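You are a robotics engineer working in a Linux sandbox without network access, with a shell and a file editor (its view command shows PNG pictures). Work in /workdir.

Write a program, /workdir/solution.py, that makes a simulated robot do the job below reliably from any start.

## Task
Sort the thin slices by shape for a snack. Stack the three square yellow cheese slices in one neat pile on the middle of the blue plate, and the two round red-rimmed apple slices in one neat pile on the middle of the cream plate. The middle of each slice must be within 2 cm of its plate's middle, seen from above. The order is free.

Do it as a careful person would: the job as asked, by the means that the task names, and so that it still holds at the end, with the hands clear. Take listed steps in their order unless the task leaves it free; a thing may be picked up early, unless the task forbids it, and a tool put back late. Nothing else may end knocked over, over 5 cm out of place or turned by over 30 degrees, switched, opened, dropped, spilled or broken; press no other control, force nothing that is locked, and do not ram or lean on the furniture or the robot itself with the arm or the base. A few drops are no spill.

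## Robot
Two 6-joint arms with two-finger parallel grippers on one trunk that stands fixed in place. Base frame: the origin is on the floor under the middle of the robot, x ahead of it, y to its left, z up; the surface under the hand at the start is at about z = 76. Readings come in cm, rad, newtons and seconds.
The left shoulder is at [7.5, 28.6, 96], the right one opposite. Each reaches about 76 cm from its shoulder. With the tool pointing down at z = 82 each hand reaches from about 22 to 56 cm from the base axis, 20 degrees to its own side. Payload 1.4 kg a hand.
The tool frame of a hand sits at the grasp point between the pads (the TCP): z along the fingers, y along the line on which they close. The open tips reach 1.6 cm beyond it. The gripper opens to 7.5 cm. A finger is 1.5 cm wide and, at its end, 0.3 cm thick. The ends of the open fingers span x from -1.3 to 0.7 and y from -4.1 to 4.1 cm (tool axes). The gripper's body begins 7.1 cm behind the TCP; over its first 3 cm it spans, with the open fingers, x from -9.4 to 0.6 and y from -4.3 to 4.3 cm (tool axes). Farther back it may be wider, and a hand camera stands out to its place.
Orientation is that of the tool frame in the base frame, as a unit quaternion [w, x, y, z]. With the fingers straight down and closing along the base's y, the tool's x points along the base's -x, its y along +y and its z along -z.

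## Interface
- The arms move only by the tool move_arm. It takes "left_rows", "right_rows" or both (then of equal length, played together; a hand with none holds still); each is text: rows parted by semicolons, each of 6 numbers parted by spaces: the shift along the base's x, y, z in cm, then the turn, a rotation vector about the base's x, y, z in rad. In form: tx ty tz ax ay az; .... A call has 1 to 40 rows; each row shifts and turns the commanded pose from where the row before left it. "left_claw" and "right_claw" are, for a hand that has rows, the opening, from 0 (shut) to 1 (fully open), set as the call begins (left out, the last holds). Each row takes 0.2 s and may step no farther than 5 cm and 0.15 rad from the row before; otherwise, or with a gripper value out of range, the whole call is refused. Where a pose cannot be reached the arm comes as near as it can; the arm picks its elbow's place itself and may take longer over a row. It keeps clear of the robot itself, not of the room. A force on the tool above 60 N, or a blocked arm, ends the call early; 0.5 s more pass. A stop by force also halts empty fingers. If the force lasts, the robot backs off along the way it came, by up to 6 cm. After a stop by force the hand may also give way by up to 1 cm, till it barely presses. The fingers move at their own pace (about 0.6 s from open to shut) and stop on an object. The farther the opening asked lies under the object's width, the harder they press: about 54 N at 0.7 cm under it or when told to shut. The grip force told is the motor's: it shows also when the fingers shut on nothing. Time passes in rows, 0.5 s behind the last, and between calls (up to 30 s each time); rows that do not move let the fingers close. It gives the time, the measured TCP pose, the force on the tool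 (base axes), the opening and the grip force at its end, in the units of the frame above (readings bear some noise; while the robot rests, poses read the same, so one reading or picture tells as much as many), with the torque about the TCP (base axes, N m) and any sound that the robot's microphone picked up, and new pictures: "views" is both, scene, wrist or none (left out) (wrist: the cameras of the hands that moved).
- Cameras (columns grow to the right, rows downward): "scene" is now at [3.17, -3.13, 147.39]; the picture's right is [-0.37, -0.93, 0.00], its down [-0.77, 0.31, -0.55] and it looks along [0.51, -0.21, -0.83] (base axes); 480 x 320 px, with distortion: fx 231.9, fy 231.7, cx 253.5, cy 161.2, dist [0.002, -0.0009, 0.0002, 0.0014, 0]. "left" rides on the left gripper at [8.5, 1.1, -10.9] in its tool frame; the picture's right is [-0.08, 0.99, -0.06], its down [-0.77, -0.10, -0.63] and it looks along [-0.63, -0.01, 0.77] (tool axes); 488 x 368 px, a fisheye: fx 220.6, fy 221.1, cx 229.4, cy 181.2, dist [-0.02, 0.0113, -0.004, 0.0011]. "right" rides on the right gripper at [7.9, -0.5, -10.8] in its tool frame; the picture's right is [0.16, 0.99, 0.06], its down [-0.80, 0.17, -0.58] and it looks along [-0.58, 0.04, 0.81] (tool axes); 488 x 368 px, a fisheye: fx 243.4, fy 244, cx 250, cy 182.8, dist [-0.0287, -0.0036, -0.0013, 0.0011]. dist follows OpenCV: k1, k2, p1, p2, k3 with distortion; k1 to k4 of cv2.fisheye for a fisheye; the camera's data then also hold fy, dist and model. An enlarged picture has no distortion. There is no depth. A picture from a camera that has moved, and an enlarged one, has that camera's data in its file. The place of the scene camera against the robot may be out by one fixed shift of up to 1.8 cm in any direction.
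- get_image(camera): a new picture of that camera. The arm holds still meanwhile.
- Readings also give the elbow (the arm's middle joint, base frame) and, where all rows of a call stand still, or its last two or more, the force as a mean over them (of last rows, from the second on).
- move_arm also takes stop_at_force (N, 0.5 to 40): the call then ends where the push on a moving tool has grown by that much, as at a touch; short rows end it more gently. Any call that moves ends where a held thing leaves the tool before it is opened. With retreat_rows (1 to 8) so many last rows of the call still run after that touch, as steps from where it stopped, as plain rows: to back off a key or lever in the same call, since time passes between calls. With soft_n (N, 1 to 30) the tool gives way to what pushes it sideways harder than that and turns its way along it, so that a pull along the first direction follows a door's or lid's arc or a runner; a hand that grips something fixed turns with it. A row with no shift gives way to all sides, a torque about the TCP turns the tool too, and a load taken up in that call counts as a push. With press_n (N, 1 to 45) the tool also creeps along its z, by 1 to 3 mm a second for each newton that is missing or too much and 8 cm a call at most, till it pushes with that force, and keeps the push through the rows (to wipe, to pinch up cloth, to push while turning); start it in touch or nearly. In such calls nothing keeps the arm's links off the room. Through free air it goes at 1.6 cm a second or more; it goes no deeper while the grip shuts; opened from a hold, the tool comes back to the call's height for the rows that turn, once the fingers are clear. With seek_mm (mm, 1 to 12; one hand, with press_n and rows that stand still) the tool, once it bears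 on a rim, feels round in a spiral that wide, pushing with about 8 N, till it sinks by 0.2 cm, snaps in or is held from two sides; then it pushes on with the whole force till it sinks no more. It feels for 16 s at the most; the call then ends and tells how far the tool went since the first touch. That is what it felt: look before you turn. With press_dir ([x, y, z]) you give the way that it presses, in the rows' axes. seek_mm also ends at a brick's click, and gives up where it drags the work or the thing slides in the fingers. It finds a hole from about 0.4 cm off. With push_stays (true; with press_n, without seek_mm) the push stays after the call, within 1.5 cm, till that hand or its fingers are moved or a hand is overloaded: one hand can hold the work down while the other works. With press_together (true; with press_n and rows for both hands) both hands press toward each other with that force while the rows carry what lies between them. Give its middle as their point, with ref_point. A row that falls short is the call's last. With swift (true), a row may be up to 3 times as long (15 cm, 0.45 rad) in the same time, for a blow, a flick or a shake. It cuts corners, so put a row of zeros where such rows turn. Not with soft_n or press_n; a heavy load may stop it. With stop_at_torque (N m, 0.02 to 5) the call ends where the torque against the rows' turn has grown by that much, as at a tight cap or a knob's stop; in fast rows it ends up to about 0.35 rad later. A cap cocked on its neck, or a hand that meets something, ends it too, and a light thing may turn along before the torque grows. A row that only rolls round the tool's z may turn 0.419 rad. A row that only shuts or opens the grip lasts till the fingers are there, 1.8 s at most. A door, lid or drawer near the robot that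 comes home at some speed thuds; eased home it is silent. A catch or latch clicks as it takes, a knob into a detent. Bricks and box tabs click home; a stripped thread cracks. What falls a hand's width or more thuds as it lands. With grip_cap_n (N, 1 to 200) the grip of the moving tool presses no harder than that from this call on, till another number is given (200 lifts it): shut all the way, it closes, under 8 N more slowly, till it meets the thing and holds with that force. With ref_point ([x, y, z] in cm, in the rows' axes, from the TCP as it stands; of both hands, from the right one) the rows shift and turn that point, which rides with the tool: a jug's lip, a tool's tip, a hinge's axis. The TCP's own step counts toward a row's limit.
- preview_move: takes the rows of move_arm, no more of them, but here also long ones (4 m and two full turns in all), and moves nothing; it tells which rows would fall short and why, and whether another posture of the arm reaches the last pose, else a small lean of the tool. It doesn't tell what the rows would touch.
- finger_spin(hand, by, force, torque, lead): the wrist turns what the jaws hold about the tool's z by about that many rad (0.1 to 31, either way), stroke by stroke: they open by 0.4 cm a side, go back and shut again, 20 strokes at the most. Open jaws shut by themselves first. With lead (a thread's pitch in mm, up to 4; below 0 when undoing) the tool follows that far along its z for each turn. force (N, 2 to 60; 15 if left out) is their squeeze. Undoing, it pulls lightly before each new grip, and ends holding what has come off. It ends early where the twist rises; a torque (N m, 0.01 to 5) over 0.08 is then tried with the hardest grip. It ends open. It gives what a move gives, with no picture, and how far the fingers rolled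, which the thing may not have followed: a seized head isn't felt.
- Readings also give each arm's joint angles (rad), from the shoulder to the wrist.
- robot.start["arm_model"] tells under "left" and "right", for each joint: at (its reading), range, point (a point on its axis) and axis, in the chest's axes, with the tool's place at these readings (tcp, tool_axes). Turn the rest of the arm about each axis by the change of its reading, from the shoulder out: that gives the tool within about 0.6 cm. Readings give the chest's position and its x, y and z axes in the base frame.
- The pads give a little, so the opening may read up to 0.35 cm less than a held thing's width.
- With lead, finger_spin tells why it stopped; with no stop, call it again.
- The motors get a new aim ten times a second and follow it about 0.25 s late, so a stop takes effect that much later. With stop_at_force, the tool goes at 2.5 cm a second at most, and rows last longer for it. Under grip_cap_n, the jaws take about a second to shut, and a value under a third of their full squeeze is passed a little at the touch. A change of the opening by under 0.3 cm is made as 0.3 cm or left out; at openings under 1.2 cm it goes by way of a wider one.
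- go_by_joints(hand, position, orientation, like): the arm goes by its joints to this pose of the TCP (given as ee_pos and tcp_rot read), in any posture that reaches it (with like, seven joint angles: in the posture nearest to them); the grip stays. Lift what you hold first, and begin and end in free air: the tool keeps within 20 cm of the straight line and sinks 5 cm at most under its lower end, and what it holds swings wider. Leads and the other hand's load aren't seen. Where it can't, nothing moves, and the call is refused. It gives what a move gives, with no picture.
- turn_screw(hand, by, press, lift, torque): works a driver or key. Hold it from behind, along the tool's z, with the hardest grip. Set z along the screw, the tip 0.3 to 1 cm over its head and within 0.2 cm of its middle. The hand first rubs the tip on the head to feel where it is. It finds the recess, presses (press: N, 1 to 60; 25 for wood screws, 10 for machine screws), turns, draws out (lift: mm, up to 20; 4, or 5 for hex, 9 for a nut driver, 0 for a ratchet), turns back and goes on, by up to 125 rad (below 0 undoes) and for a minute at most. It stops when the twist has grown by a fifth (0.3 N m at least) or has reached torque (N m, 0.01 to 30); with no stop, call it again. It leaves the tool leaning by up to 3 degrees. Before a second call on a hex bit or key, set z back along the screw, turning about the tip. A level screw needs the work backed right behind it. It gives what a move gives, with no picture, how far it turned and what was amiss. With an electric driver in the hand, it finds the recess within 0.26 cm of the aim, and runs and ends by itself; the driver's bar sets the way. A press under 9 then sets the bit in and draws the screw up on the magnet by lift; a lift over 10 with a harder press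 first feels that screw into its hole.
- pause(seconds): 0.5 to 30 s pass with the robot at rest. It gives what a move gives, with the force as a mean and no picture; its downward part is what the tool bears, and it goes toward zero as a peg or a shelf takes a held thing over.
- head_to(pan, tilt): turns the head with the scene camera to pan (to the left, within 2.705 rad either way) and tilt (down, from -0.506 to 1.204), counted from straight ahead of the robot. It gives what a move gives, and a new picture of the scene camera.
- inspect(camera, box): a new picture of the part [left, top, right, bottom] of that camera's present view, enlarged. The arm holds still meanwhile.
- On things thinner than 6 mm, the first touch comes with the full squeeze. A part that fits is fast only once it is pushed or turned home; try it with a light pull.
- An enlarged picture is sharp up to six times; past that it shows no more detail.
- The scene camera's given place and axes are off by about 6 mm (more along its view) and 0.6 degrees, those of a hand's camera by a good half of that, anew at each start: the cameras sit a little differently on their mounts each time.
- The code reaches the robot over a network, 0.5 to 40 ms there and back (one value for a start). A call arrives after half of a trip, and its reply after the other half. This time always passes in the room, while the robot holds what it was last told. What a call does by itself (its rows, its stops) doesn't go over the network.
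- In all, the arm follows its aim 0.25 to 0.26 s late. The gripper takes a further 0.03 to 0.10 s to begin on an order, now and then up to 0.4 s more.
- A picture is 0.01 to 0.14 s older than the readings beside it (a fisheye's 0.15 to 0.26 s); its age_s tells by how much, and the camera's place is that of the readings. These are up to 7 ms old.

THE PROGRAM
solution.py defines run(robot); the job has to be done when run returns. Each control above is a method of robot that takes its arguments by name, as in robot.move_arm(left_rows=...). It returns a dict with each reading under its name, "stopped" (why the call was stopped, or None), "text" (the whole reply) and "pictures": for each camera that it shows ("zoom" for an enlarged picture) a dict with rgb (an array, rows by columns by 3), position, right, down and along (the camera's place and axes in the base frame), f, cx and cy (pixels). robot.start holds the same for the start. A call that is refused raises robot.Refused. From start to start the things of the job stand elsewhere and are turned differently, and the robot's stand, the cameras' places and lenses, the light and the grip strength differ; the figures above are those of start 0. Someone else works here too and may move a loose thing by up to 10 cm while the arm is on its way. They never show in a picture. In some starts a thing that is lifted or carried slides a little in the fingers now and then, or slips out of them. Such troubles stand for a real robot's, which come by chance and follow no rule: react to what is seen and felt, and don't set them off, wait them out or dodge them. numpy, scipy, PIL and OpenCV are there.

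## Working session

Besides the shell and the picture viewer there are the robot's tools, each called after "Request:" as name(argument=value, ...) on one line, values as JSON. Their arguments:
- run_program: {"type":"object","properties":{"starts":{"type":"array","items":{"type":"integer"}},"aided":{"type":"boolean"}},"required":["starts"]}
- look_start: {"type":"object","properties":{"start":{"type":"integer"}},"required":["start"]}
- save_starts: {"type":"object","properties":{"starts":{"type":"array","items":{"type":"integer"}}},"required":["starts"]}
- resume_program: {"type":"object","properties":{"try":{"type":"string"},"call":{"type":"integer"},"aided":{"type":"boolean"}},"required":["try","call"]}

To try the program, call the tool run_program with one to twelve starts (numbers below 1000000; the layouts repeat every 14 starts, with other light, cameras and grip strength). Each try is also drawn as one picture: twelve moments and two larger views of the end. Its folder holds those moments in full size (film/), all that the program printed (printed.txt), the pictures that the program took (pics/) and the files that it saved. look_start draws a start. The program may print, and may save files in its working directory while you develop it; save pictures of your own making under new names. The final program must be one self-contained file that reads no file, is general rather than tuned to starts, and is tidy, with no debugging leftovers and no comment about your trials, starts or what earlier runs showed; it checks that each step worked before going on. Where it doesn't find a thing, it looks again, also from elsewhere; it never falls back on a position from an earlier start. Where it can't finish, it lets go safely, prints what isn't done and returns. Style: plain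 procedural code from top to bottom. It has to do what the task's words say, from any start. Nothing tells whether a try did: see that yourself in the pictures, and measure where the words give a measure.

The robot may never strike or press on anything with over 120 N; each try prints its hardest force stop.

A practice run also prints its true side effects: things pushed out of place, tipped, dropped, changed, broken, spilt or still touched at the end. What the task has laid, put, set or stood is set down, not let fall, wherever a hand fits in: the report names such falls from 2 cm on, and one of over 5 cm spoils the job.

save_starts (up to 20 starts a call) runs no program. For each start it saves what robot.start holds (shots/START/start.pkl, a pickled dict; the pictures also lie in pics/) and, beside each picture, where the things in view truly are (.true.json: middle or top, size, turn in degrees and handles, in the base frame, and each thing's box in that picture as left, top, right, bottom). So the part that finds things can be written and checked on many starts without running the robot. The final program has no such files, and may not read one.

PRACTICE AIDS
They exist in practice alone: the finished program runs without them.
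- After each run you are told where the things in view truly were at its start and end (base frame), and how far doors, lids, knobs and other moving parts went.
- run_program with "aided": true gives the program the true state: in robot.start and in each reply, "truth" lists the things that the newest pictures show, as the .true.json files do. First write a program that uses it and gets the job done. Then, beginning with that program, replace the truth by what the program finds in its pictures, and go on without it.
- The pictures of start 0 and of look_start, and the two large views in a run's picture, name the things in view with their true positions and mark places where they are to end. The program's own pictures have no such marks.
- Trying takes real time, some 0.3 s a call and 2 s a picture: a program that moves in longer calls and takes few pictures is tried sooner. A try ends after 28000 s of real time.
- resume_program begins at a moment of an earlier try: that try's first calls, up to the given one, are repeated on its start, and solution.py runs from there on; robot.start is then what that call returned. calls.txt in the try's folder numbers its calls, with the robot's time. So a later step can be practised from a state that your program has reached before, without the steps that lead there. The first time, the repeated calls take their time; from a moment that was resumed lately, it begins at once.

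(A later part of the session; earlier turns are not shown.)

```bash
cd /workdir && for s in 17 18; do echo == $s; grep -v -E '^ look|^       |^ fingers|yaw_under|^SURVEY' runs/020_start$s/printed.txt | cut -c1-200; done
```

```text
== 17
PLAN 1.1s ('left', 'ch(35.8,21.1,0.80 y57 t0 s1.00 v1.0 r79)', 'cost 1.0 hd -33 pitch 10 puthd -30', None)
PLAN 0.3s ('left', 'ch(35.5,22.1,1.10 y57 t0 s1.00 v1.0 r21)', 'cost 0.9 hd -33 pitch 5 puthd -30', None)
   settle 32 5 True [-0.03  0.02  0.06  0.16  0.37  0.23] [0.2, 0.8, -0.9, -0.8, -2.0]
 TIDY True cheese [0.07 0.01 1.6 ] yaw 30
PLAN 1.0s ('right', 'ap(30.8,-6.7,0.90 y0 t0 s1.00 v1.0 r75)', 'cost 1.0 hd 60 pitch 10 puthd 45', None)
PLAN 0.1s ('right', 'ap(30.8,-5.5,0.88 y0 t0 s1.00 v1.0 r22)', 'cost 0.9 hd 60 pitch 10 puthd 45', None)
DID DROP apple at 4.2 [('raclet', [50.9, 14.9, 76.6], 0), ('side p', [50.8, 14.9, 76.8], 0), ('raclet', [33.8, 2.5, 76.1], 0), ('raclet', [36.5, -18.2, 76.1], 0), ('apple ', [36.0, 9.7, 76.1], 0), ('s
FAIL put 74
INSPECT apple
 TIDY False apple [-4.04  0.32  1.98] yaw 1
 TIDY False apple [-4.02  0.33  1.95] yaw 1
 pile apple {'cheese': 1, 'apple': 1} {'apple'} set() [array([-4.02,  0.33,  1.95])]
PLAN 0.9s ('right', 'ap(45.9,-7.7,1.88 y0 t11 s1.00 v1.0 r18)', 'cost -25.7 hd 46 pitch 15 puthd 60', array([32. , -8. ,  0.9]))
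PLAN 0.4s ('right', 'ap(45.7,-8.0,1.84 y0 t11 s1.00 v1.0 r21)', 'cost -26.0 hd 47 pitch 15 puthd 45', array([34. , -6. ,  0.9]))
INSPECT apple
 pile apple {'cheese': 1, 'apple': 0} set() set() []
PLAN 0.8s ('right', 'ap(34.1,-7.3,0.90 y0 t0 s1.00 v1.0 r76)', 'cost 0.9 hd 45 pitch 10 puthd 45', None)
PLAN 0.2s ('right', 'ap(34.1,-5.9,0.94 y0 t0 s1.00 v1.0 r22)', 'cost 0.8 hd 45 pitch 10 puthd 45', None)
   settle 170 7 True [-0.09 -0.09 -0.19 -0.12  0.06 -0.1 ] [2.1, 0.2, -1.7, -1.8, -2.2, -1.3, -0.3]
 TIDY True apple [-0.09 -0.05  1.38] yaw 180
PLAN 1.2s ('right', 'ap(35.7,9.2,0.90 y0 t0 s1.00 v1.0 r77)', 'cost 1.0 hd 45 pitch 15 puthd 45', None)
PLAN 0.5s ('right', 'ap(35.3,11.1,1.01 y0 t0 s1.00 v1.0 r21)', 'cost 1.1 hd 45 pitch 15 puthd 45', None)
   settle 201 7 True [ 0.05  0.05  0.05  0.08 -0.06 -0.  ] [1.7, 1.3, -2.1, -0.9, -1.4, -1.9, -2.7]
 TIDY True apple [ 0.28 -0.14  2.27] yaw 180
PLAN 0.4s ('left', 'ch(33.4,2.1,0.80 y175 t0 s1.00 v1.0 r75)', 'cost 1.2 hd -95 pitch 10 puthd -60', None)
PLAN 0.1s ('left', 'ch(34.0,3.1,0.84 y175 t0 s0.98 v1.0 r20)', 'cost 1.3 hd -95 pitch 10 puthd -60', None)
DID DROP cheese at 5.8 [('raclet', [50.9, 14.9, 76.6], 0), ('side p', [50.8, 14.9, 76.8], 0), ('raclet', [46.4, 11.1, 77.5], 16), ('raclet', [36.5, -18.2, 76.1], 0), ('apple ', [50.4, -9.2, 77.5], 0),
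FAIL put 262
PLAN 0.2s ('left', 'ch(45.9,10.6,2.20 y123 t0 s1.00 v1.0 r89)', 'cost -23.4 hd 33 pitch 10 puthd -30', array([34. ,  0. ,  0.8]))
PLAN 0.2s ('left', 'ch(46.2,11.2,2.36 y31 t18 s1.00 v1.0 r21)', 'cost -25.5 hd 32 pitch 15 puthd -45', array([34. ,  0. ,  0.8]))
INSPECT cheese
 TIDY True cheese [0.27 0.67 1.51] yaw 30
 pile cheese {'cheese': 1, 'apple': 2} set() set() [array([0.27, 0.67, 1.51])]
PLAN 0.4s ('left', 'ch(33.5,-0.9,0.80 y135 t0 s0.91 v1.0 r75)', 'cost 1.3 hd -45 pitch 10 puthd 30', None)
PLAN 0.1s ('left', 'ch(34.2,-0.1,0.78 y135 t0 s0.97 v1.0 r20)', 'cost 1.3 hd -45 pitch 15 puthd 30', None)
 TIDY True cheese [-0.29  0.06  2.27] yaw 31
PLAN 0.3s ('right', 'ch(36.0,-18.4,0.80 y12 t0 s0.80 v1.0 r78)', 'cost 3.6 hd 12 pitch 0 puthd 15', array([34. ,  0. ,  0.8]))
PLAN 0.3s ('right', 'ch(36.4,-17.7,0.78 y8 t0 s1.00 v1.0 r22)', 'cost 3.6 hd 8 pitch 0 puthd 15', array([34. ,  0. ,  0.8]))
   settle 387 5 True [-0.06 -0.01  0.06  0.23  0.07  0.  ] [2.1, 1.0, 1.3, 0.1, -2.7]
PLAN 0.1s ('left', 'ch(34.0,-1.6,0.80 y18 t0 s0.89 v1.0 r75)', 'cost 1.0 hd -72 pitch 15 puthd -59', None)
PLAN 0.1s ('left', 'ch(34.7,-1.0,0.73 y18 t0 s1.00 v1.0 r20)', 'cost 1.1 hd -72 pitch 15 puthd -59', None)
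DID DROP cheese at 9.3 [('raclet', [51.1, 15.0, 76.6], 0), ('side p', [50.9, 14.8, 76.8], 0), ('raclet', [50.8, 14.8, 77.4], 0), ('raclet', [42.5, 7.1, 77.4], 27), ('apple ', [50.4, -9.2, 77.5], 0), (
FAIL put 430
PLAN 0.3s ('right', 'ch(41.9,6.4,2.20 y34 t24 s0.91 v1.0 r78)', 'cost -26.4 hd 36 pitch 5 puthd 45', array([34. ,  0. ,  0.8]))
PLAN 0.2s ('right', 'ch(41.7,8.5,3.20 y29 t26 s0.98 v1.0 r20)', 'cost -26.4 hd 30 pitch 5 puthd 30', array([34. ,  0. ,  0.8]))
FAIL pick 464
INSPECT cheese
 TIDY True cheese [-0.07  0.05  1.86] yaw 31
 pile cheese {'cheese': 2, 'apple': 2} set() set() [array([-0.07,  0.05,  1.86]), array([-8.56, -7.77,  1.86])]
PLAN 0.3s ('left', 'ch(42.5,7.0,1.79 y33 t26 s0.97 v1.0 r21)', 'cost -26.3 hd -57 pitch 5 puthd -60', array([34. ,  0. ,  0.8]))
PLAN 0.2s ('left', 'ch(42.6,7.5,2.32 y32 t25 s0.98 v1.0 r20)', 'cost -26.3 hd -58 pitch 10 puthd -60', array([34. ,  0. ,  0.8]))
   settle 494 7 True [-0.05  0.01 -0.14 -0.19  0.04  0.21] [1.5, 3.8, 1.6, 2.3, 2.5, 2.6, 3.2]
   settle 510 6 True [ 0.    0.04 -0.24  0.04 -0.54 -0.  ] [4.7, 4.6, 4.2, 5.2, 6.9, 3.1]
   settle 529 6 True [ 0.05 -0.06  0.    0.01 -0.3   0.01] [1.0, 1.0, -1.6, -1.9, -1.4, -1.1]
INSPECT cheese
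 TIDY True cheese [-0.15  0.03  1.98] yaw 31
 pile cheese {'cheese': 2, 'apple': 2} set() set() [array([-0.15,  0.03,  1.98])]
PLAN 0.1s ('left', 'ch(33.1,-0.6,0.80 y30 t0 s0.91 v1.0 r75)', 'cost 1.0 hd -60 pitch 15 puthd -59', None)
PLAN 0.1s ('left', 'ch(33.8,0.1,0.72 y30 t0 s0.98 v1.0 r20)', 'cost 1.1 hd -60 pitch 15 puthd -59', None)
   settle 579 5 True [-0.1  -0.01  0.06  0.13  0.25 -0.22] [1.1, 1.0, -1.1, -1.8, -1.3]
 TIDY True cheese [ 0.08 -0.08  2.94] yaw 31
Done: 3 cheese slices are piled on the blue plate.
Done: 2 apple slices are piled on the cream plate.
END calls 593 time 912.4
== 18
PLAN 1.9s ('left', 'ch(29.4,4.9,0.80 y136 t0 s0.98 v1.0 r74)', 'cost 1.3 hd -44 pitch 15 puthd -30', None)
PLAN 0.3s ('left', 'ch(28.5,5.5,0.92 y139 t0 s1.00 v1.0 r20)', 'cost 1.5 hd -41 pitch 10 puthd -30', None)
   !! 26 move_arm stopped in row 2 (left hand): the held thing left the tool; the commanded pose is now the measured one time_s: 44.0 | left joints allow a turn about the tool's z of: [2.269, -2.094] 
   settle 25 2 False [-0.1   0.08 -0.02  0.04  0.11 -0.  ] [-3.7, 0.0]
FAIL pick 26
PLAN 1.9s ('right', 'ap(33.5,-5.9,0.90 y0 t0 s1.00 v1.0 r75)', 'cost 1.7 hd 60 pitch 20 puthd 30', None)
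PLAN 0.1s ('right', 'ap(33.5,-5.2,0.70 y0 t0 s1.00 v1.0 r21)', 'cost 1.6 hd 60 pitch 20 puthd 30', None)
 TIDY True apple [0.34 0.07 1.36] yaw 150
PLAN 1.7s ('left', 'ch(29.5,4.9,0.80 y136 t0 s0.97 v1.0 r73)', 'cost 1.8 hd -44 pitch 15 puthd -30', None)
PLAN 0.3s ('left', 'ch(29.4,5.0,0.57 y138 t0 s1.00 v1.0 r20)', 'cost 1.6 hd -42 pitch 10 puthd -30', None)
DID DROP cheese at 7.3 [('raclet', [29.9, 30.4, 76.4], 0), ('side p', [54.4, 19.8, 77.1], 0), ('raclet', [50.1, 18.3, 77.6], 11), ('raclet', [39.2, -16.2, 76.4], 0), ('apple ', [25.5, 14.7, 76.5], 0),
FAIL put 102
PLAN 0.9s ('left', 'ch(50.0,18.3,2.20 y139 t14 s0.84 v1.0 r84)', 'cost -25.2 hd -39 pitch 20 puthd -45', array([34. ,  0. ,  0.8]))
PLAN 0.0s None
FAIL approach 113
INSPECT cheese
 pile cheese {'cheese': 0, 'apple': 1} set() set() [array([-4.24, -1.59,  2.08])]
PLAN 0.9s ('left', 'ch(50.2,18.2,2.03 y140 t13 s1.00 v1.0 r19)', 'cost -25.1 hd -39 pitch 20 puthd -45', array([34. ,  0. ,  0.8]))
PLAN 0.0s None
FAIL approach 129
INSPECT cheese
 pile cheese {'cheese': 0, 'apple': 1} set() set() [array([-4.23, -1.58,  2.07])]
PLAN 0.9s ('left', 'ch(50.2,18.2,2.06 y140 t12 s1.00 v1.0 r19)', 'cost -23.6 hd 50 pitch 25 puthd -60', array([34. ,  0. ,  0.8]))
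PLAN 0.2s ('left', 'ch(50.1,18.4,2.15 y141 t13 s1.00 v1.0 r20)', 'cost -24.2 hd 51 pitch 25 puthd -60', array([34. ,  0. ,  0.8]))
INSPECT cheese
 pile cheese {'cheese': 0, 'apple': 1} set() set() []
PLAN 1.5s ('left', 'ch(34.2,-0.6,0.80 y28 t0 s1.00 v1.0 r76)', 'cost 1.1 hd -62 pitch 15 puthd -15', None)
PLAN 0.1s ('left', 'ch(34.0,-0.3,0.72 y29 t0 s1.00 v1.0 r20)', 'cost 1.2 hd -61 pitch 20 puthd -15', None)
   settle 216 6 True [-0.08  0.02 -0.01  0.03 -0.    0.05] [2.1, 1.2, -1.8, -2.0, -2.7, -2.4]
 TIDY True cheese [-0.11  0.19  1.27] yaw 75
PLAN 1.3s ('right', 'ap(25.5,14.6,0.90 y0 t0 s1.00 v1.0 r74)', 'cost 1.8 hd 90 pitch 20 puthd 30', None)
PLAN 0.5s ('right', 'ap(25.4,15.8,0.79 y0 t0 s1.00 v1.0 r21)', 'cost 15.3 hd 60 pitch 20 puthd 30', None)
PLAN 0.5s ('right', 'ap(25.4,15.6,0.87 y0 t0 s1.00 v1.0 r20)', 'cost 15.6 hd 60 pitch 20 puthd 30', None)
FAIL pick 247
PLAN 1.2s ('right', 'ap(33.2,19.5,0.90 y0 t0 s1.00 v1.0 r78)', 'cost 2.2 hd 60 pitch 25 puthd 45', None)
PLAN 0.4s ('right', 'ap(33.2,20.5,0.90 y0 t0 s1.00 v1.0 r20)', 'cost 2.3 hd 60 pitch 30 puthd 45', None)
   settle 279 5 True [-0.06  0.01  0.1   0.01  0.14 -0.04] [0.6, 1.7, 0.5, 0.7, -0.1]
 TIDY True apple [0.1  0.09 2.22] yaw 180
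PLAN 0.6s ('left', 'ch(29.8,30.3,0.80 y14 t0 s1.00 v1.0 r80)', 'cost 3.7 hd -76 pitch 15 puthd -15', None)
PLAN 0.3s ('left', 'ch(29.7,29.9,0.68 y16 t0 s1.00 v1.0 r20)', 'cost 3.4 hd -74 pitch 15 puthd -15', None)
DID DROP cheese at 5.2 [('raclet', [49.4, 22.8, 77.8], 19), ('side p', [54.4, 19.8, 77.1], 0), ('raclet', [54.4, 19.9, 76.9], 0), ('raclet', [39.2, -16.2, 76.4], 0), ('apple ', [53.1, -4.6, 77.9], 0),
FAIL put 319
PLAN 0.2s ('left', 'ch(49.5,22.7,2.20 y56 t14 s0.81 v1.0 r86)', 'cost -23.3 hd -34 pitch 15 puthd -45', array([34. ,  0. ,  0.8]))
PLAN 0.1s ('left', 'ch(49.5,22.8,2.11 y62 t20 s0.95 v1.0 r21)', 'cost -22.6 hd -28 pitch 20 puthd -45', array([34. ,  0. ,  0.8]))
INSPECT cheese
 TIDY True cheese [-0.01  0.15  1.33] yaw 74
 pile cheese {'cheese': 1, 'apple': 2} set() set() [array([-0.01,  0.15,  1.33])]
PLAN 0.6s ('left', 'ch(34.2,-0.4,0.80 y44 t0 s1.00 v1.0 r76)', 'cost 1.1 hd -46 pitch 15 puthd -16', None)
PLAN 0.1s ('left', 'ch(34.1,-0.1,0.72 y45 t0 s1.00 v1.0 r20)', 'cost 1.2 hd -45 pitch 20 puthd -16', None)
 TIDY True cheese [-0.05  0.25  2.08] yaw 73
INSPECT cheese
 TIDY True cheese [-0.05  0.22  2.13] yaw 73
 pile cheese {'cheese': 2, 'apple': 2} set() set() [array([-0.05,  0.22,  2.13])]
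PLAN 0.6s ('right', 'ch(39.2,-16.6,0.80 y168 t0 s0.81 v1.0 r81)', 'cost 3.8 hd -12 pitch 0 puthd 15', array([34. ,  0. ,  0.8]))
PLAN 0.3s ('right', 'ch(38.6,-15.8,0.92 y171 t0 s0.92 v1.0 r21)', 'cost 3.8 hd -9 pitch 0 puthd 15', array([34. ,  0. ,  0.8]))
PLAN 0.1s ('left', 'ch(34.2,-0.4,0.80 y12 t0 s1.00 v1.0 r75)', 'cost 1.2 hd -78 pitch 15 puthd -17', None)
PLAN 0.1s ('left', 'ch(33.9,-0.2,0.78 y14 t0 s1.00 v1.0 r20)', 'cost 1.3 hd -76 pitch 20 puthd -17', None)
DID DROP cheese at 7.7 [('raclet', [54.4, 20.0, 77.7], 0), ('side p', [54.4, 19.8, 77.1], 0), ('raclet', [54.4, 19.9, 76.9], 0), ('raclet', [50.1, 15.2, 78.0], 16), ('apple ', [53.1, -4.6, 77.9], 0), 
FAIL put 496
PLAN 0.2s ('left', 'ch(50.2,15.2,2.20 y53 t15 s0.97 v1.0 r85)', 'cost -22.1 hd 53 pitch 20 puthd -45', array([34. ,  0. ,  0.8]))
PLAN 0.2s ('left', 'ch(50.2,15.2,2.51 y57 t17 s1.00 v1.0 r20)', 'cost -23.6 hd 56 pitch 25 puthd -60', array([34. ,  0. ,  0.8]))
   settle 512 6 True [-0.08  0.05 -0.03 -0.15  0.14 -0.38] [2.2, 1.5, -0.7, -1.0, 0.1, 0.2]
   !! 530 move_arm stopped in row 15 (left hand): the held thing left the tool; the commanded pose is now the measured one time_s: 869.3 | left joints allow a turn about the tool's z of: [2.443, -1.74
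FAIL carry 530
FAIL put 530
INSPECT cheese
 TIDY True cheese [0.01 0.28 2.13] yaw 73
 pile cheese {'cheese': 2, 'apple': 2} set() set() [array([0.01, 0.28, 2.13])]
PLAN 0.3s ('left', 'ch(42.6,8.7,0.80 y176 t0 s0.95 v1.0 r80)', 'cost 2.0 hd -94 pitch 15 puthd -17', None)
PLAN 0.3s ('left', 'ch(42.5,9.1,0.76 y178 t0 s1.00 v1.0 r20)', 'cost 2.0 hd -92 pitch 15 puthd -17', None)
 TIDY True cheese [-0.22  0.18  2.99] yaw 73
Done: 3 cheese slices are piled on the blue plate.
Done: 2 apple slices are piled on the cream plate.
END calls 589 time 961.5
```

```bash
cd /workdir && cat calls.py why.py | head -60; awk '/^SURVEY 108/,/^SURVEY 250/' runs/020_start14/printed.txt | grep -v '^SURVEY' | cut -c1-260
```

```text
import sys,pickle,glob,numpy as np
from rp import *
LOG,LK=load(sys.argv[1])
aim={h:np.array(LOG[0][2][h+'_ee_pos'],float) for h in ('left','right')}
for i,(n,k,o) in enumerate(LOG):
    hs=[h for h in aim if h+'_rows' in k and n=='move_arm']
    for h in hs:
        R=np.array([[float(v) for v in r.split()] for r in k[h+'_rows'].split(';')]); aim[h]=aim[h]+R[:,:3].sum(0)
        if o['stopped'] or 'out of reach' in o['text']: aim[h]=np.array(o[h+'_ee_pos'],float)
        if int(sys.argv[2])<=i<=int(sys.argv[3]):
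            extra=[l for l in o['text'].split('\n') if not l.startswith(('left_','right_','chest','head','truth','time','left joints','right joints'))]
            print(i,'%.1f'%o['time_s'],h[0],len(R),R.sum(0)[:3],'pos',np.array(o[h+'_ee_pos']),'aim-pos',aim[h]-o[h+'_ee_pos'],'F',o[h+'_ft_force'],'w',o[h+'_width'],o[h+'_finger_force'],{a:b for a,b in k.items() if 'rows' not in a} or '',str(extra)[:200] if extra else '')
from rp import *
import lib
G=lib.__dict__
old=G['looks_right']
def lr(cam,thing,e=()):
    o=old(cam,thing,e); kind=thing['kind']
    if thing['support']>.55 and thing['seen']>.3:
        arms = outline(kind)[0] @ thing["rot"].T
        pixels = project(cam, thing["pos"] + arms[:, None] * np.c_[[0.5, 0.75, 0.85, 1.0, 1.04, 1.08, 1.15]])
        rings = np.log(sample(cam["image"], pixels) + 10)[in_view(cam, pixels).all(axis=1)]
        if len(rings)<4: return o
        inside = np.median(rings[:, 2], axis=0); contrast = inside - np.median(rings[:, 6], axis=0)
        yellow = (inside[0] + inside[1]) / 2 - inside[2]
        red_rim = np.median((rings[:, 3:6, 0] - rings[:, 3:6, 1]).max(axis=1)) - (inside[0] - inside[1])
        ev=np.percentile(np.ptp(rings[:, :2] - inside, axis=2), 70)
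        print('   ',o,kind,thing['pos'],'up %.2f sup %.2f seen %.2f rng %.0f yel %.2f red %.2f even %.2f'%(thing['rot'][2,2],thing['support'],thing['seen'],thing['range'],yellow,red_rim,ev),contrast,np.exp(inside).round())
    return o
G['looks_right']=lr
LOG,LK=load(sys.argv[1])
for L in LK:
    if str(L['n']) in sys.argv[2:]:
        print(L['n']); replay(LOG,L)
INSPECT apple
 look 111 173s r tip [ 50.34 -18.59   9.7 ] hd 14 pt 11 off -76.16 skew [-1.    1.87] w 7.45 0.1N 
       cr(50.5,-18.1,1.78 y0 t0 s1.00 v1.0 r21) bl(50.1,6.8,1.83 y0 t0 s0.97 v0.9 r36) ap(50.6,-18.2,1.30 y0 t0 s1.00 v1.0 r22) ap(42.7,-6.3,0.89 y0 t0 s1.00 v1.0 r25)
 TIDY True apple [ 0.07 -0.06  1.34] yaw 0
 pile apple {'cheese': 0, 'apple': 1} set() set() [array([ 0.07, -0.06,  1.34])]
PLAN 1.8s ('left', 'ch(33.5,-5.3,0.80 y169 t0 s1.00 v1.0 r76)', 'cost 1.3 hd -11 pitch 15 puthd -15', None)
 look 115 187s l tip [32.99 -5.08  8.1 ] hd -11 pt 13 off -76.59 skew [2.71 1.07] w 7.50 0.1N 
       bl(49.6,5.3,1.83 y0 t0 s0.86 v0.7 r32) cr(49.5,-19.6,1.83 y0 t0 s0.83 v0.7 r35) ap(41.9,-7.8,0.79 y0 t0 s1.00 v1.0 r27) ch(34.3,10.7,0.68 y108 t0 s1.00 v0.9 r25) ch(33.4,-6.1,0.56 y168 t0 s1.00 v1.0 r21) ch(33.5,-24.4,0.80 y155 t0 s0.98 v1.0 r30)
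PLAN 0.3s ('left', 'ch(33.4,-6.1,0.56 y168 t0 s1.00 v1.0 r21)', 'cost 1.2 hd -12 pitch 15 puthd -15', None)
   settle 118 5 True [-0.03 -0.    0.08 -0.01 -0.05  0.04] [1.4, 1.6, -0.3, -2.3, -1.1]
 look 123 197s l tip [33.02 -6.04  1.46] hd -12 pt 15 off -76.51 skew [2.82 1.07] w 7.50 0.0N 
       bl(49.7,5.2,1.83 y0 t0 s0.93 v0.6 r30) ap(42.1,-8.0,0.82 y0 t0 s1.00 v1.0 r23) ch(33.4,-6.3,0.71 y168 t0 s1.00 v1.0 r16) ch(34.4,10.1,0.80 y19 t0 s1.00 v0.5 r22) ch(33.0,-23.4,1.30 y153 t0 s0.94 v1.0 r25)
 look 127 202s l tip [32.98 -6.34  0.27] hd -12 pt 15 off -76.41 skew [2.32 1.34] w 7.50 0.1N 
       bl(49.8,5.2,1.83 y0 t0 s0.85 v0.5 r29) ap(42.0,-8.0,0.85 y0 t0 s1.00 v1.0 r22) ch(33.4,-6.3,0.71 y168 t0 s1.00 v1.0 r15) ch(33.4,-24.9,0.90 y156 t0 s0.97 v1.0 r26)
 fingers 129 0.0 -> 5.15 3.4
 look 130 206s l tip [32.97 -6.28  0.13] hd -11 pt 15 off -76.44 skew [2.22 1.47] w 5.15 3.1N ('held', array([0.21, 0.  , 1.34]), array([-0.47, -0.41]))
       bl(50.0,4.9,1.83 y0 t0 s0.97 v0.5 r28) ap(42.0,-8.0,0.80 y0 t0 s1.00 v0.9 r22) ch(33.5,-25.1,0.84 y157 t0 s1.00 v1.0 r26)
   !! 133 move_arm stopped in row 4 (left hand): the held thing left the tool; the commanded pose is now the measured one time_s: 211.7 | left joints allow a turn about the tool's z of: [2.793, -1.222] | stopped in row 4 (left hand): the held thing left the to
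FAIL pick 133
 fingers 135 1.0 -> 7.47 0.1
PLAN 1.9s ('left', 'ch(34.0,11.5,0.80 y109 t0 s1.00 v1.0 r76)', 'cost 1.2 hd -71 pitch 10 puthd -45', None)
 look 146 236s l tip [33.88 12.22  7.66] hd -71 pt 11 off -76.14 skew [0.88 1.88] w 7.47 0.0N 
       bl(49.1,4.8,1.83 y0 t0 s0.76 v0.8 r28) ap(42.0,-7.9,0.90 y0 t0 s1.00 v1.0 r36) ch(34.3,10.5,0.66 y108 t0 s1.00 v1.0 r21) ch(33.0,-6.1,0.80 y168 t0 s1.00 v0.6 r33)
PLAN 0.3s ('left', 'ch(34.3,10.5,0.66 y108 t0 s1.00 v1.0 r21)', 'cost 1.2 hd -72 pitch 15 puthd -45', None)
 look 151 242s l tip [34.06 10.98  1.68] hd -72 pt 14 off -76.03 skew [1.37 1.59] w 7.47 0.0N 
       ch(34.3,10.5,0.77 y108 t0 s0.98 v1.0 r16) ap(42.1,-8.1,0.90 y0 t0 s1.00 v1.0 r33) ch(33.1,-6.2,0.80 y168 t0 s0.97 v0.6 r30)
 look 155 246s l tip [34.16 10.91  0.29] hd -73 pt 15 off -76.01 skew [1.23 1.63] w 7.47 0.0N 
       ch(34.4,10.6,0.79 y108 t0 s1.00 v1.0 r15) ap(42.4,-8.2,0.90 y0 t0 s1.00 v0.7 r33) ch(33.2,-6.4,0.80 y169 t0 s0.97 v0.6 r30)
 fingers 157 0.0 -> 5.15 5.0
 look 158 251s l tip [34.09 10.94  0.12] hd -73 pt 15 off -76.04 skew [1.26 1.77] w 5.15 5.0N ('held', array([0.21, 0.  , 1.29]), array([-0.22,  0.58]))
       bl(48.5,5.7,2.24 y0 t0 s0.85 v0.5 r24)
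 look 162 258s l tip [48.42  5.83  4.7 ] hd -46 pt 16 off -76.30 skew [1.54 1.98] w 5.15 4.3N ('held', array([0.21, 0.  , 1.29]), array([-0.52,  0.01]))
       bl(49.6,5.7,1.82 y0 t0 s1.00 v0.8 r17) cr(50.8,-18.9,1.83 y0 t0 s0.85 v0.5 r35) ap(42.4,-7.4,0.75 y0 t0 s1.00 v1.0 r26) ch(34.4,-3.1,2.14 y78 t0 s1.00 v0.9 r22) ch(34.5,-23.4,0.80 y156 t0 s1.00 v1.0 r41)
 look 167 265s l tip [49.39  5.98  2.06] hd -45 pt 15 off -76.24 skew [1.67 2.07] w 5.15 4.2N ('held', array([0.21, 0.  , 1.29]), array([-0.18,  0.25]))
       bl(49.6,5.6,1.88 y0 t0 s0.99 v0.8 r15) ap(42.3,-7.6,0.76 y0 t0 s1.00 v1.0 r25) ch(33.8,-4.9,0.80 y78 t0 s1.00 v0.6 r23) ch(34.5,-23.1,0.80 y156 t0 s1.00 v1.0 r40)
 fingers 171 1.0 -> 7.5 0.0
 look 175 275s l tip [49.15  6.09  5.94] hd -45 pt 14 off -76.39 skew [2.17 2.18] w 7.50 0.1N 
       bl(49.6,5.7,1.82 y0 t0 s1.00 v0.9 r18) cr(51.0,-18.6,1.83 y0 t0 s0.80 v0.6 r34) ap(42.3,-7.4,0.64 y0 t0 s1.00 v1.0 r27) ch(49.5,5.9,1.30 y135 t0 s1.00 v1.0 r19) ch(33.5,-5.3,0.80 y167 t0 s1.00 v0.7 r26) ch(34.3,-23.0,0.80 y68 t0 s0.88 v1.0 r40)
 TIDY True cheese [-0.06  0.23  1.31] yaw 135
PLAN 1.5s ('left', 'ch(33.3,-5.0,0.80 y169 t0 s1.00 v1.0 r75)', 'cost 1.5 hd -11 pitch 10 puthd -45', None)
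 look 183 295s l tip [32.94 -4.73  7.62] hd -11 pt 11 off -76.44 skew [2.05 1.26] w 7.50 0.0N 
       cr(49.6,-19.5,1.83 y0 t0 s1.00 v0.6 r36) bl(49.3,5.4,1.83 y0 t0 s0.77 v0.7 r31) ap(42.0,-7.9,0.80 y0 t0 s1.00 v1.0 r26) ch(33.1,-6.0,0.69 y168 t0 s1.00 v1.0 r21) ch(47.4,5.3,2.20 y45 t0 s1.00 v0.5 r34) ch(33.4,-24.8,0.80 y157 t0 s0.92 v1.0 r28)
PLAN 0.2s ('left', 'ch(33.1,-6.0,0.69 y168 t0 s1.00 v1.0 r21)', 'cost 1.5 hd -12 pitch 15 puthd -45', None)
 look 190 303s l tip [32.78 -5.98  1.52] hd -12 pt 15 off -76.40 skew [2.15 1.3 ] w 7.50 0.1N 
       bl(49.3,5.1,1.83 y0 t0 s0.92 v0.6 r30) ap(42.0,-8.0,0.88 y0 t0 s1.00 v1.0 r23) ch(33.0,-6.0,0.77 y168 t0 s1.00 v1.0 r16) ch(33.4,-25.1,0.92 y157 t0 s0.92 v1.0 r27)
 look 196 309s l tip [32.63 -5.89  0.14] hd -12 pt 15 off -76.32 skew [2.11 1.42] w 7.50 0.0N 
       bl(49.2,5.1,1.83 y0 t0 s0.92 v0.6 r30) ap(42.1,-7.9,0.87 y0 t0 s1.00 v1.0 r23) ch(33.5,-25.2,0.89 y158 t0 s1.00 v1.0 r27) ch(33.1,-6.0,0.75 y168 t0 s1.00 v1.0 r15)
 fingers 198 0.0 -> 5.12 6.2
 look 199 314s l tip [32.57 -5.8   0.04] hd -12 pt 15 off -76.34 skew [2.17 1.52] w 5.12 6.6N ('held', array([0.01, 0.  , 1.22]), array([ 0.36, -0.26]))
       bl(50.0,5.1,1.83 y0 t0 s0.97 v0.5 r29) ap(42.1,-7.9,0.82 y0 t0 s1.00 v1.0 r23) ch(33.5,-25.1,0.86 y157 t0 s0.97 v1.0 r27) ch(46.6,4.5,2.20 y135 t0 s1.00 v0.5 r28)
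   !! 201 move_arm stopped in row 3 (left hand): the held thing left the tool; the commanded pose is now the measured one time_s: 318.4 | left joints allow a turn about the tool's z of: [2.793, -1.222] | stopped in row 3 (left hand): the held thing left the to
   settle 200 2 False [ 0.04  0.05 -0.05  0.    0.    0.  ] [-2.4, -0.1]
FAIL pick 201
 fingers 203 1.0 -> 7.5 0.1
PLAN 1.2s ('right', 'ch(33.2,-4.9,0.80 y170 t0 s1.00 v1.0 r75)', 'cost 2.1 hd 80 pitch 25 puthd 45', None)
 look 214 342s r tip [33.32 -5.46  6.62] hd 79 pt 22 off -76.57 skew [-2.86  1.2 ] w 7.45 0.0N 
       bl(49.5,7.1,1.83 y0 t0 s1.00 v0.7 r33) ch(33.0,-4.0,0.87 y168 t0 s1.00 v1.0 r20) ch(48.1,5.5,2.20 y135 t0 s1.00 v0.6 r32) ap(42.0,-6.0,0.84 y0 t0 s1.00 v1.0 r21)
PLAN 0.1s ('right', 'ch(33.0,-4.0,0.87 y168 t0 s1.00 v1.0 r20)', 'cost 2.2 hd 78 pitch 25 puthd 45', None)
 look 221 350s r tip [33.02 -4.24  1.7 ] hd 78 pt 25 off -76.64 skew [-3.27  1.05] w 7.45 0.1N 
       bl(49.7,7.3,1.83 y0 t0 s0.95 v0.6 r31) ch(33.1,-3.9,0.80 y168 t0 s1.00 v1.0 r16) ap(42.1,-6.0,0.87 y0 t0 s1.00 v1.0 r18) ch(47.7,4.1,2.20 y42 t0 s1.00 v0.5 r35)
 look 224 354s r tip [33.11 -4.01  0.29] hd 78 pt 25 off -76.58 skew [-3.29  0.93] w 7.45 0.0N 
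       bl(49.7,7.4,1.83 y0 t0 s0.94 v0.6 r30) ap(42.1,-5.9,0.86 y0 t0 s1.00 v1.0 r17) ch(33.0,-3.8,0.79 y168 t0 s0.97 v1.0 r15)
 fingers 226 0.0 -> 5.75 4.8
 look 227 358s r tip [32.94 -4.07  0.16] hd 78 pt 25 off -76.56 skew [-3.43  0.97] w 5.75 4.3N ('held', array([0.32, 0.  , 1.29]), array([0.7 , 0.29]))
       bl(49.7,7.2,1.83 y0 t0 s0.89 v0.5 r31) ap(42.1,-5.9,0.88 y0 t0 s1.00 v1.0 r17) ch(47.3,3.5,2.20 y42 t0 s1.00 v0.6 r34)
 look 232 368s r tip [49.63  7.37  4.46] hd 46 pt 25 off -77.03 skew [-3.29  1.48] w 5.75 4.9N ('held', array([0.32, 0.  , 1.29]), array([0.34, 0.3 ]))
       bl(49.2,7.3,1.84 y0 t0 s0.95 v0.7 r16) ch(48.9,7.0,2.20 y44 t0 s1.00 v0.5 r15)
 yaw_under 135.0 -> 133.9
   settle 234 5 True [-0.05 -0.03  0.11 -0.23 -0.14  0.14] [-0.9, 0.8, 1.3, -0.6, -1.7]
 look 239 376s r tip [49.08  7.27  2.7 ] hd 44 pt 25 off -77.07 skew [-3.38  1.64] w 5.75 3.8N ('held', array([0.32, 0.  , 1.29]), array([0.65, 0.6 ]))
       bl(49.2,7.4,1.84 y0 t0 s0.97 v0.9 r15)
 fingers 242 1.0 -> 7.5 0.0
 look 245 384s r tip [48.79  7.17  5.89] hd 44 pt 24 off -77.08 skew [-3.54  1.64] w 7.50 0.0N 
       bl(49.1,7.4,1.83 y0 t0 s0.93 v0.9 r18) ch(49.0,7.3,2.16 y134 t0 s1.00 v1.0 r17)
 TIDY True cheese [-0.11 -0.05  2.16] yaw 134
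```

```bash
cd /workdir && grep -c "held thing left" runs/01[1-9]*/printed.txt runs/02*/printed.txt; awk '/^SURVEY 4 /,/FAIL pick 26/' runs/020_start18/printed.txt | cut -c1-260;  grep -n -B8 -A12 "cost 15.3" runs/020_start18/printed.txt | cut -c1-300
```

```text
runs/011_start0/printed.txt:0
runs/011_start1/printed.txt:0
runs/013_start10/printed.txt:0
runs/013_start12/printed.txt:0
runs/013_start2/printed.txt:0
runs/013_start6/printed.txt:0
runs/014_start12/printed.txt:0
runs/015_start12/printed.txt:0
runs/016_start3/printed.txt:0
runs/016_start4/printed.txt:0
runs/016_start5/printed.txt:0
runs/016_start7/printed.txt:0
runs/017_start4/printed.txt:0
runs/017_start7/printed.txt:0
runs/018_start11/printed.txt:0
runs/018_start12/printed.txt:1
runs/018_start13/printed.txt:0
runs/018_start6/printed.txt:0
runs/018_start8/printed.txt:0
runs/018_start9/printed.txt:3
runs/019_start14/printed.txt:0
runs/019_start15/printed.txt:0
runs/019_start16/printed.txt:0
runs/019_start17/printed.txt:0
runs/020_start14/printed.txt:2
runs/020_start15/printed.txt:0
runs/020_start17/printed.txt:0
runs/020_start18/printed.txt:2
SURVEY 4 bl(54.4,19.9,1.83 y0 t0 s1.00 v1.0 r87) cr(53.2,-4.7,1.83 y0 t0 s1.00 v1.0 r84) ap(33.5,-5.9,0.90 y0 t0 s1.00 v1.0 r75) ap(25.5,14.6,0.90 y0 t0 s1.00 v1.0 r74) ch(29.8,30.3,0.80 y14 t0 s1.00 v1.0 r80) ch(29.4,4.9,0.80 y136 t0 s0.98 v1.0 r74) ch(39.3,-
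PLAN 1.9s ('left', 'ch(29.4,4.9,0.80 y136 t0 s0.98 v1.0 r74)', 'cost 1.3 hd -44 pitch 15 puthd -30', None)
 look 7 19s l tip [29.01  5.55  8.39] hd -43 pt 14 off -76.07 skew [0.94 0.26] w 7.50 0.1N 
       cr(51.6,-2.1,1.83 y0 t0 s0.80 v0.6 r37) ch(28.5,5.5,0.92 y139 t0 s1.00 v1.0 r20) ap(33.0,-5.0,0.90 y0 t0 s1.00 v0.8 r28) ch(38.7,-14.7,0.80 y171 t0 s1.00 v0.8 r37)
PLAN 0.3s ('left', 'ch(28.5,5.5,0.92 y139 t0 s1.00 v1.0 r20)', 'cost 1.5 hd -41 pitch 10 puthd -30', None)
 look 12 25s l tip [28.29  5.79  1.75] hd -41 pt 13 off -76.13 skew [-0.67 -2.65] w 7.50 0.0N 
       bl(52.8,21.9,1.83 y0 t0 s0.89 v0.5 r31) ch(29.2,5.2,0.74 y139 t0 s1.00 v1.0 r16) ap(24.9,14.7,0.90 y0 t0 s1.00 v0.6 r12) ap(33.9,-5.7,0.90 y0 t0 s1.00 v0.7 r25)
 look 15 29s l tip [28.86  5.57  1.68] hd -41 pt 10 off -76.11 skew [-0.57 -2.79] w 7.50 0.1N 
       bl(53.6,22.2,1.83 y0 t0 s0.88 v0.5 r31) ch(29.3,5.2,0.73 y138 t0 s1.00 v1.0 r16) ap(25.0,14.7,0.90 y0 t0 s1.00 v0.5 r12) ap(34.0,-5.7,0.90 y0 t0 s1.00 v0.7 r24)
 look 21 36s l tip [29.06  5.45  0.25] hd -42 pt 10 off -76.09 skew [-0.4  -3.19] w 7.50 0.0N 
       ch(29.2,5.2,0.79 y138 t0 s0.98 v1.0 r14) ap(24.9,14.7,0.90 y0 t0 s1.00 v0.5 r11) ap(34.0,-5.8,0.90 y0 t0 s1.00 v0.6 r23)
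 fingers 23 0.0 -> 5.17 3.1
 look 24 40s l tip [28.96  5.47 -0.  ] hd -42 pt 10 off -76.09 skew [-0.4  -3.19] w 5.17 3.5N ('held', array([0.3 , 0.  , 1.19]), array([-0.39,  0.81]))
       ap(25.0,14.8,0.90 y0 t0 s1.00 v0.5 r11) ap(34.2,-5.6,0.90 y0 t0 s1.00 v0.5 r25)
   !! 26 move_arm stopped in row 2 (left hand): the held thing left the tool; the commanded pose is now the measured one time_s: 44.0 | left joints allow a turn about the tool's z of: [2.269, -2.094] | stopped in row 2 (left hand): the held thing left the tool
   settle 25 2 False [-0.1   0.08 -0.02  0.04  0.11 -0.  ] [-3.7, 0.0]
FAIL pick 26
119- fingers 226 1.0 -> 7.5 0.1
120- look 230 385s l tip [53.93 20.16  6.19] hd -15 pt 19 off -75.99 skew [ 1.56 -1.96] w 7.50 0.1N 
121-       bl(54.5,19.9,1.84 y0 t0 s1.00 v0.9 r18) cr(54.1,-4.5,1.83 y0 t0 s1.00 v0.6 r34) ch(54.3,20.1,1.28 y75 t0 s1.00 v1.0 r18) ap(53.7,-2.7,2.20 y0 t0 s0.98 v0.9 r32)
122- TIDY True cheese [-0.11  0.19  1.27] yaw 75
123-SURVEY 235 bl(54.4,19.9,1.83 y0 t0 s1.00 v1.0 r87) cr(53.2,-4.7,1.83 y0 t0 s1.00 v1.0 r84) ap(52.9,-4.6,2.20 y0 t0 s1.00 v1.0 r85) ap(25.5,14.6,0.90 y0 t0 s1.00 v1.0 r74) ch(53.5,19.7,2.20 y73 t0 s1.00 v1.0 r88) ch(29.8,30.3,0.80 y14 t0 s1.00 v1.0 r80) ch(39.3,-16.4,0.80 y169 t0 s0.83 v1.0 r79)
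124-PLAN 1.3s ('right', 'ap(25.5,14.6,0.90 y0 t0 s1.00 v1.0 r74)', 'cost 1.8 hd 90 pitch 20 puthd 30', None)
125- look 238 404s r tip [25.75 14.04  7.32] hd 89 pt 19 off -76.67 skew [0.13 2.15] w 7.48 0.0N 
126-       ap(25.4,15.8,0.79 y0 t0 s1.00 v1.0 r21) ch(29.1,32.0,0.80 y16 t0 s1.00 v1.0 r33) ch(51.1,21.3,2.20 y163 t0 s0.81 v1.0 r31) ch(20.3,8.7,4.96 y97 t0 s0.80 v1.0 r14)
127:PLAN 0.5s ('right', 'ap(25.4,15.8,0.79 y0 t0 s1.00 v1.0 r21)', 'cost 15.3 hd 60 pitch 20 puthd 30', None)
128- look 241 408s r tip [25.23 15.33  7.65] hd 60 pt 20 off -76.50 skew [-0.57  2.08] w 7.48 0.1N 
129-       ap(25.4,15.6,0.87 y0 t0 s1.00 v1.0 r20) ch(29.1,31.4,0.80 y16 t0 s1.00 v0.9 r32) ch(51.7,20.9,2.20 y74 t0 s0.98 v0.9 r39)
130-PLAN 0.5s ('right', 'ap(25.4,15.6,0.87 y0 t0 s1.00 v1.0 r20)', 'cost 15.6 hd 60 pitch 20 puthd 30', None)
131- look 247 416s r tip [25.21 15.3   1.44] hd 60 pt 20 off -76.72 skew [-0.52  2.54] w 7.48 0.0N 
132-       bl(46.8,21.1,1.83 y0 t0 s0.82 v0.5 r32) ch(29.1,31.1,0.80 y16 t0 s0.98 v0.8 r29) ap(32.7,20.5,0.90 y0 t0 s0.97 v0.6 r24)
133-FAIL pick 247
134-SURVEY 253 bl(54.4,19.9,1.83 y0 t0 s1.00 v1.0 r87) cr(53.2,-4.7,1.83 y0 t0 s1.00 v1.0 r84) ap(52.9,-4.6,2.20 y0 t0 s1.00 v1.0 r85) ap(33.2,19.5,0.90 y0 t0 s1.00 v1.0 r78) ch(53.5,19.7,2.20 y73 t0 s1.00 v1.0 r88) ch(29.8,30.3,0.80 y14 t0 s1.00 v1.0 r80) ch(39.3,-16.4,0.80 y169 t0 s0.84 v1.0 r80)
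135-PLAN 1.2s ('right', 'ap(33.2,19.5,0.90 y0 t0 s1.00 v1.0 r78)', 'cost 2.2 hd 60 pitch 25 puthd 45', None)
136- look 256 440s r tip [33.41 19.16  7.96] hd 59 pt 26 off -76.59 skew [-0.33  2.23] w 7.48 0.1N 
137-       bl(54.4,21.5,1.83 y0 t0 s0.94 v0.7 r33) ch(29.3,31.1,0.84 y16 t0 s1.00 v0.9 r27) ap(33.2,20.5,0.90 y0 t0 s1.00 v1.0 r20) ch(52.4,20.8,2.20 y76 t0 s1.00 v1.0 r33)
138-PLAN 0.4s ('right', 'ap(33.2,20.5,0.90 y0 t0 s1.00 v1.0 r20)', 'cost 2.3 hd 60 pitch 30 puthd 45', None)
139- look 261 446s r tip [33.07 20.31  1.73] hd 60 pt 30 off -76.66 skew [-0.42  2.39] w 7.48 0.0N 
```

```bash
cd /workdir && python3 calls.py runs/020_start14 128 135; python3 calls.py runs/020_start14 197 203; python3 calls.py runs/020_start18 22 28;  python3 calls.py runs/020_start18 522 532; grep -B4 "held thing left" runs/018_start9/printed.txt runs/018_start12/printed.txt | cut -c1-220
```

```text
runs/018_start9/printed.txt-       ap(28.2,16.1,0.85 y0 t0 s1.00 v1.0 r18) ch(33.7,26.7,0.84 y165 t0 s0.98 v1.0 r14)
runs/018_start9/printed.txt- fingers 18 0.0 -> 5.14 3.3
runs/018_start9/printed.txt- look 19 32s l tip [33.2  26.84  0.35] hd -15 pt 10 off -76.18 skew [-1.05 -0.43] w 5.14 3.6N ('held', array([0.12, 0.  , 1.32]), array([ 0.68, -0.31]))
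runs/018_start9/printed.txt-       ap(28.2,16.1,0.89 y0 t0 s1.00 v1.0 r18)
runs/018_start9/printed.txt:   !! 22 move_arm stopped in row 4 (left hand): the held thing left the tool; the commanded pose is now the measured one time_s: 37.4 | left joints allow a turn about the tool's z of: [1.92, -
--
runs/018_start9/printed.txt-       ch(33.1,26.8,0.79 y164 t0 s1.00 v1.0 r14)
runs/018_start9/printed.txt- fingers 137 0.0 -> 5.18 3.6
runs/018_start9/printed.txt- look 138 204s l tip [32.32 27.    0.04] hd -16 pt -10 off -76.26 skew [-0.5  -3.44] w 5.18 3.5N ('held', array([0.16, 0.  , 1.17]), array([-0.74, -0.06]))
runs/018_start9/printed.txt-       
runs/018_start9/printed.txt:   !! 142 move_arm stopped in row 12 (left hand): the held thing left the tool; the commanded pose is now the measured one time_s: 212.4 | left joints allow a turn about the tool's z of: [2.96
--
runs/018_start9/printed.txt-       ch(40.5,-21.4,0.74 y53 t0 s0.97 v1.0 r15)
runs/018_start9/printed.txt- fingers 198 0.0 -> 5.14 5.0
runs/018_start9/printed.txt- look 199 290s r tip [ 40.22 -21.77  -0.02] hd 53 pt 5 off -76.58 skew [3.07 0.64] w 5.14 5.1N ('held', array([0.16, 0.  , 1.17]), array([-0.52, -0.13]))
runs/018_start9/printed.txt-       
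runs/018_start9/printed.txt:   !! 202 move_arm stopped in row 5 (right hand): the held thing left the tool; the commanded pose is now the measured one time_s: 297.0 | right joints allow a turn about the tool's z of: [2.7
--
runs/018_start12/printed.txt-       ch(31.5,-7.0,0.77 y32 t0 s1.00 v1.0 r14) ch(39.6,-27.5,0.80 y107 t0 s0.73 v1.0 r35)
runs/018_start12/printed.txt- fingers 120 0.0 -> 5.74 2.9
runs/018_start12/printed.txt- look 121 195s l tip [31.47 -6.75  0.18] hd -58 pt 30 off -76.48 skew [ 1.16 -0.25] w 5.74 3.0N ('held', array([0.21, 0.  , 1.32]), array([-0.14, -0.45]))
runs/018_start12/printed.txt-       ch(39.0,-26.0,0.80 y28 t0 s0.87 v0.7 r37)
runs/018_start12/printed.txt:   !! 125 move_arm stopped in row 14 (left hand): the held thing left the tool; the commanded pose is now the measured one time_s: 204.3 | left joints allow a turn about the tool's z of: [1.9Traceback (most recent call last):
  File "/workdir/calls.py", line 3, in <module>
    LOG,LK=load(sys.argv[1])
           ~~~~^^^^^^^^^^^^^
  File "/workdir/rp.py", line 5, in load
    d=(glob.glob(f'/workdir/runs/{run}')+sorted(glob.glob(f'/workdir/runs/{run}*')))[0]; z=sorted(glob.glob(d+'/log*.z'),key=lambda f:(len(f),f))
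      ~~~~~~~~~~~~~~~~~~~~~~~~~~~~~~~~~~~~~~~~~~~~~~~~~~~~~~~~~~~~~~~~~~~~~~~~~~~~~~^^^
IndexError: list index out of range
Traceback (most recent call last):
  File "/workdir/calls.py", line 3, in <module>
    LOG,LK=load(sys.argv[1])
           ~~~~^^^^^^^^^^^^^
  File "/workdir/rp.py", line 5, in load
    d=(glob.glob(f'/workdir/runs/{run}')+sorted(glob.glob(f'/workdir/runs/{run}*')))[0]; z=sorted(glob.glob(d+'/log*.z'),key=lambda f:(len(f),f))
      ~~~~~~~~~~~~~~~~~~~~~~~~~~~~~~~~~~~~~~~~~~~~~~~~~~~~~~~~~~~~~~~~~~~~~~~~~~~~~~^^^
IndexError: list index out of range
Traceback (most recent call last):
  File "/workdir/calls.py", line 3, in <module>
    LOG,LK=load(sys.argv[1])
           ~~~~^^^^^^^^^^^^^
  File "/workdir/rp.py", line 5, in load
    d=(glob.glob(f'/workdir/runs/{run}')+sorted(glob.glob(f'/workdir/runs/{run}*')))[0]; z=sorted(glob.glob(d+'/log*.z'),key=lambda f:(len(f),f))
      ~~~~~~~~~~~~~~~~~~~~~~~~~~~~~~~~~~~~~~~~~~~~~~~~~~~~~~~~~~~~~~~~~~~~~~~~~~~~~~^^^
IndexError: list index out of range
Traceback (most recent call last):
  File "/workdir/calls.py", line 3, in <module>
    LOG,LK=load(sys.argv[1])
           ~~~~^^^^^^^^^^^^^
  File "/workdir/rp.py", line 5, in load
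    d=(glob.glob(f'/workdir/runs/{run}')+sorted(glob.glob(f'/workdir/runs/{run}*')))[0]; z=sorted(glob.glob(d+'/log*.z'),key=lambda f:(len(f),f))
      ~~~~~~~~~~~~~~~~~~~~~~~~~~~~~~~~~~~~~~~~~~~~~~~~~~~~~~~~~~~~~~~~~~~~~~~~~~~~~~^^^
IndexError: list index out of range
```

```bash
cd /workdir && cat /tmp/v.py; python3 /tmp/v.py 020/18:238,241,24 020/14:130
```

```text
import sys; sys.path.insert(0,'/workdir')
from rp import *
ims=[]
for a in sys.argv[1:]:
    run,ns=a.split(':'); LOG,LK=load(run.replace('/','_start'))
    for L in LK:
        if str(L['n']) in ns.split(','):
            ims.append(cv2.resize(pic(LOG,L,True,2),None,fx=.66,fy=.66,interpolation=cv2.INTER_AREA))
            arm,out,cam=replay(LOG,L); print(run,L['n'],[(t['kind'],t['pos'].round(1).tolist(),round(t['range'])) for t in out if t['fresh']])
sheet(ims,3)
020/18 24 [('apple', [25.0, 14.8, 0.9], 11), ('apple', [34.2, -5.6, 0.9], 25)]
020/18 238 [('apple', [25.4, 15.8, 0.8], 21), ('cheese', [29.1, 32.0, 0.8], 33), ('cheese', [51.1, 21.3, 2.2], 31), ('cheese', [20.3, 8.7, 5.0], 14)]
020/18 241 [('apple', [25.4, 15.6, 0.9], 20), ('cheese', [29.1, 31.4, 0.8], 32), ('cheese', [51.7, 20.9, 2.2], 39)]
020/14 130 [('blue', [50.0, 4.9, 1.8], 28), ('apple', [42.0, -8.0, 0.8], 22), ('cheese', [33.5, -25.1, 0.8], 26)]
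```

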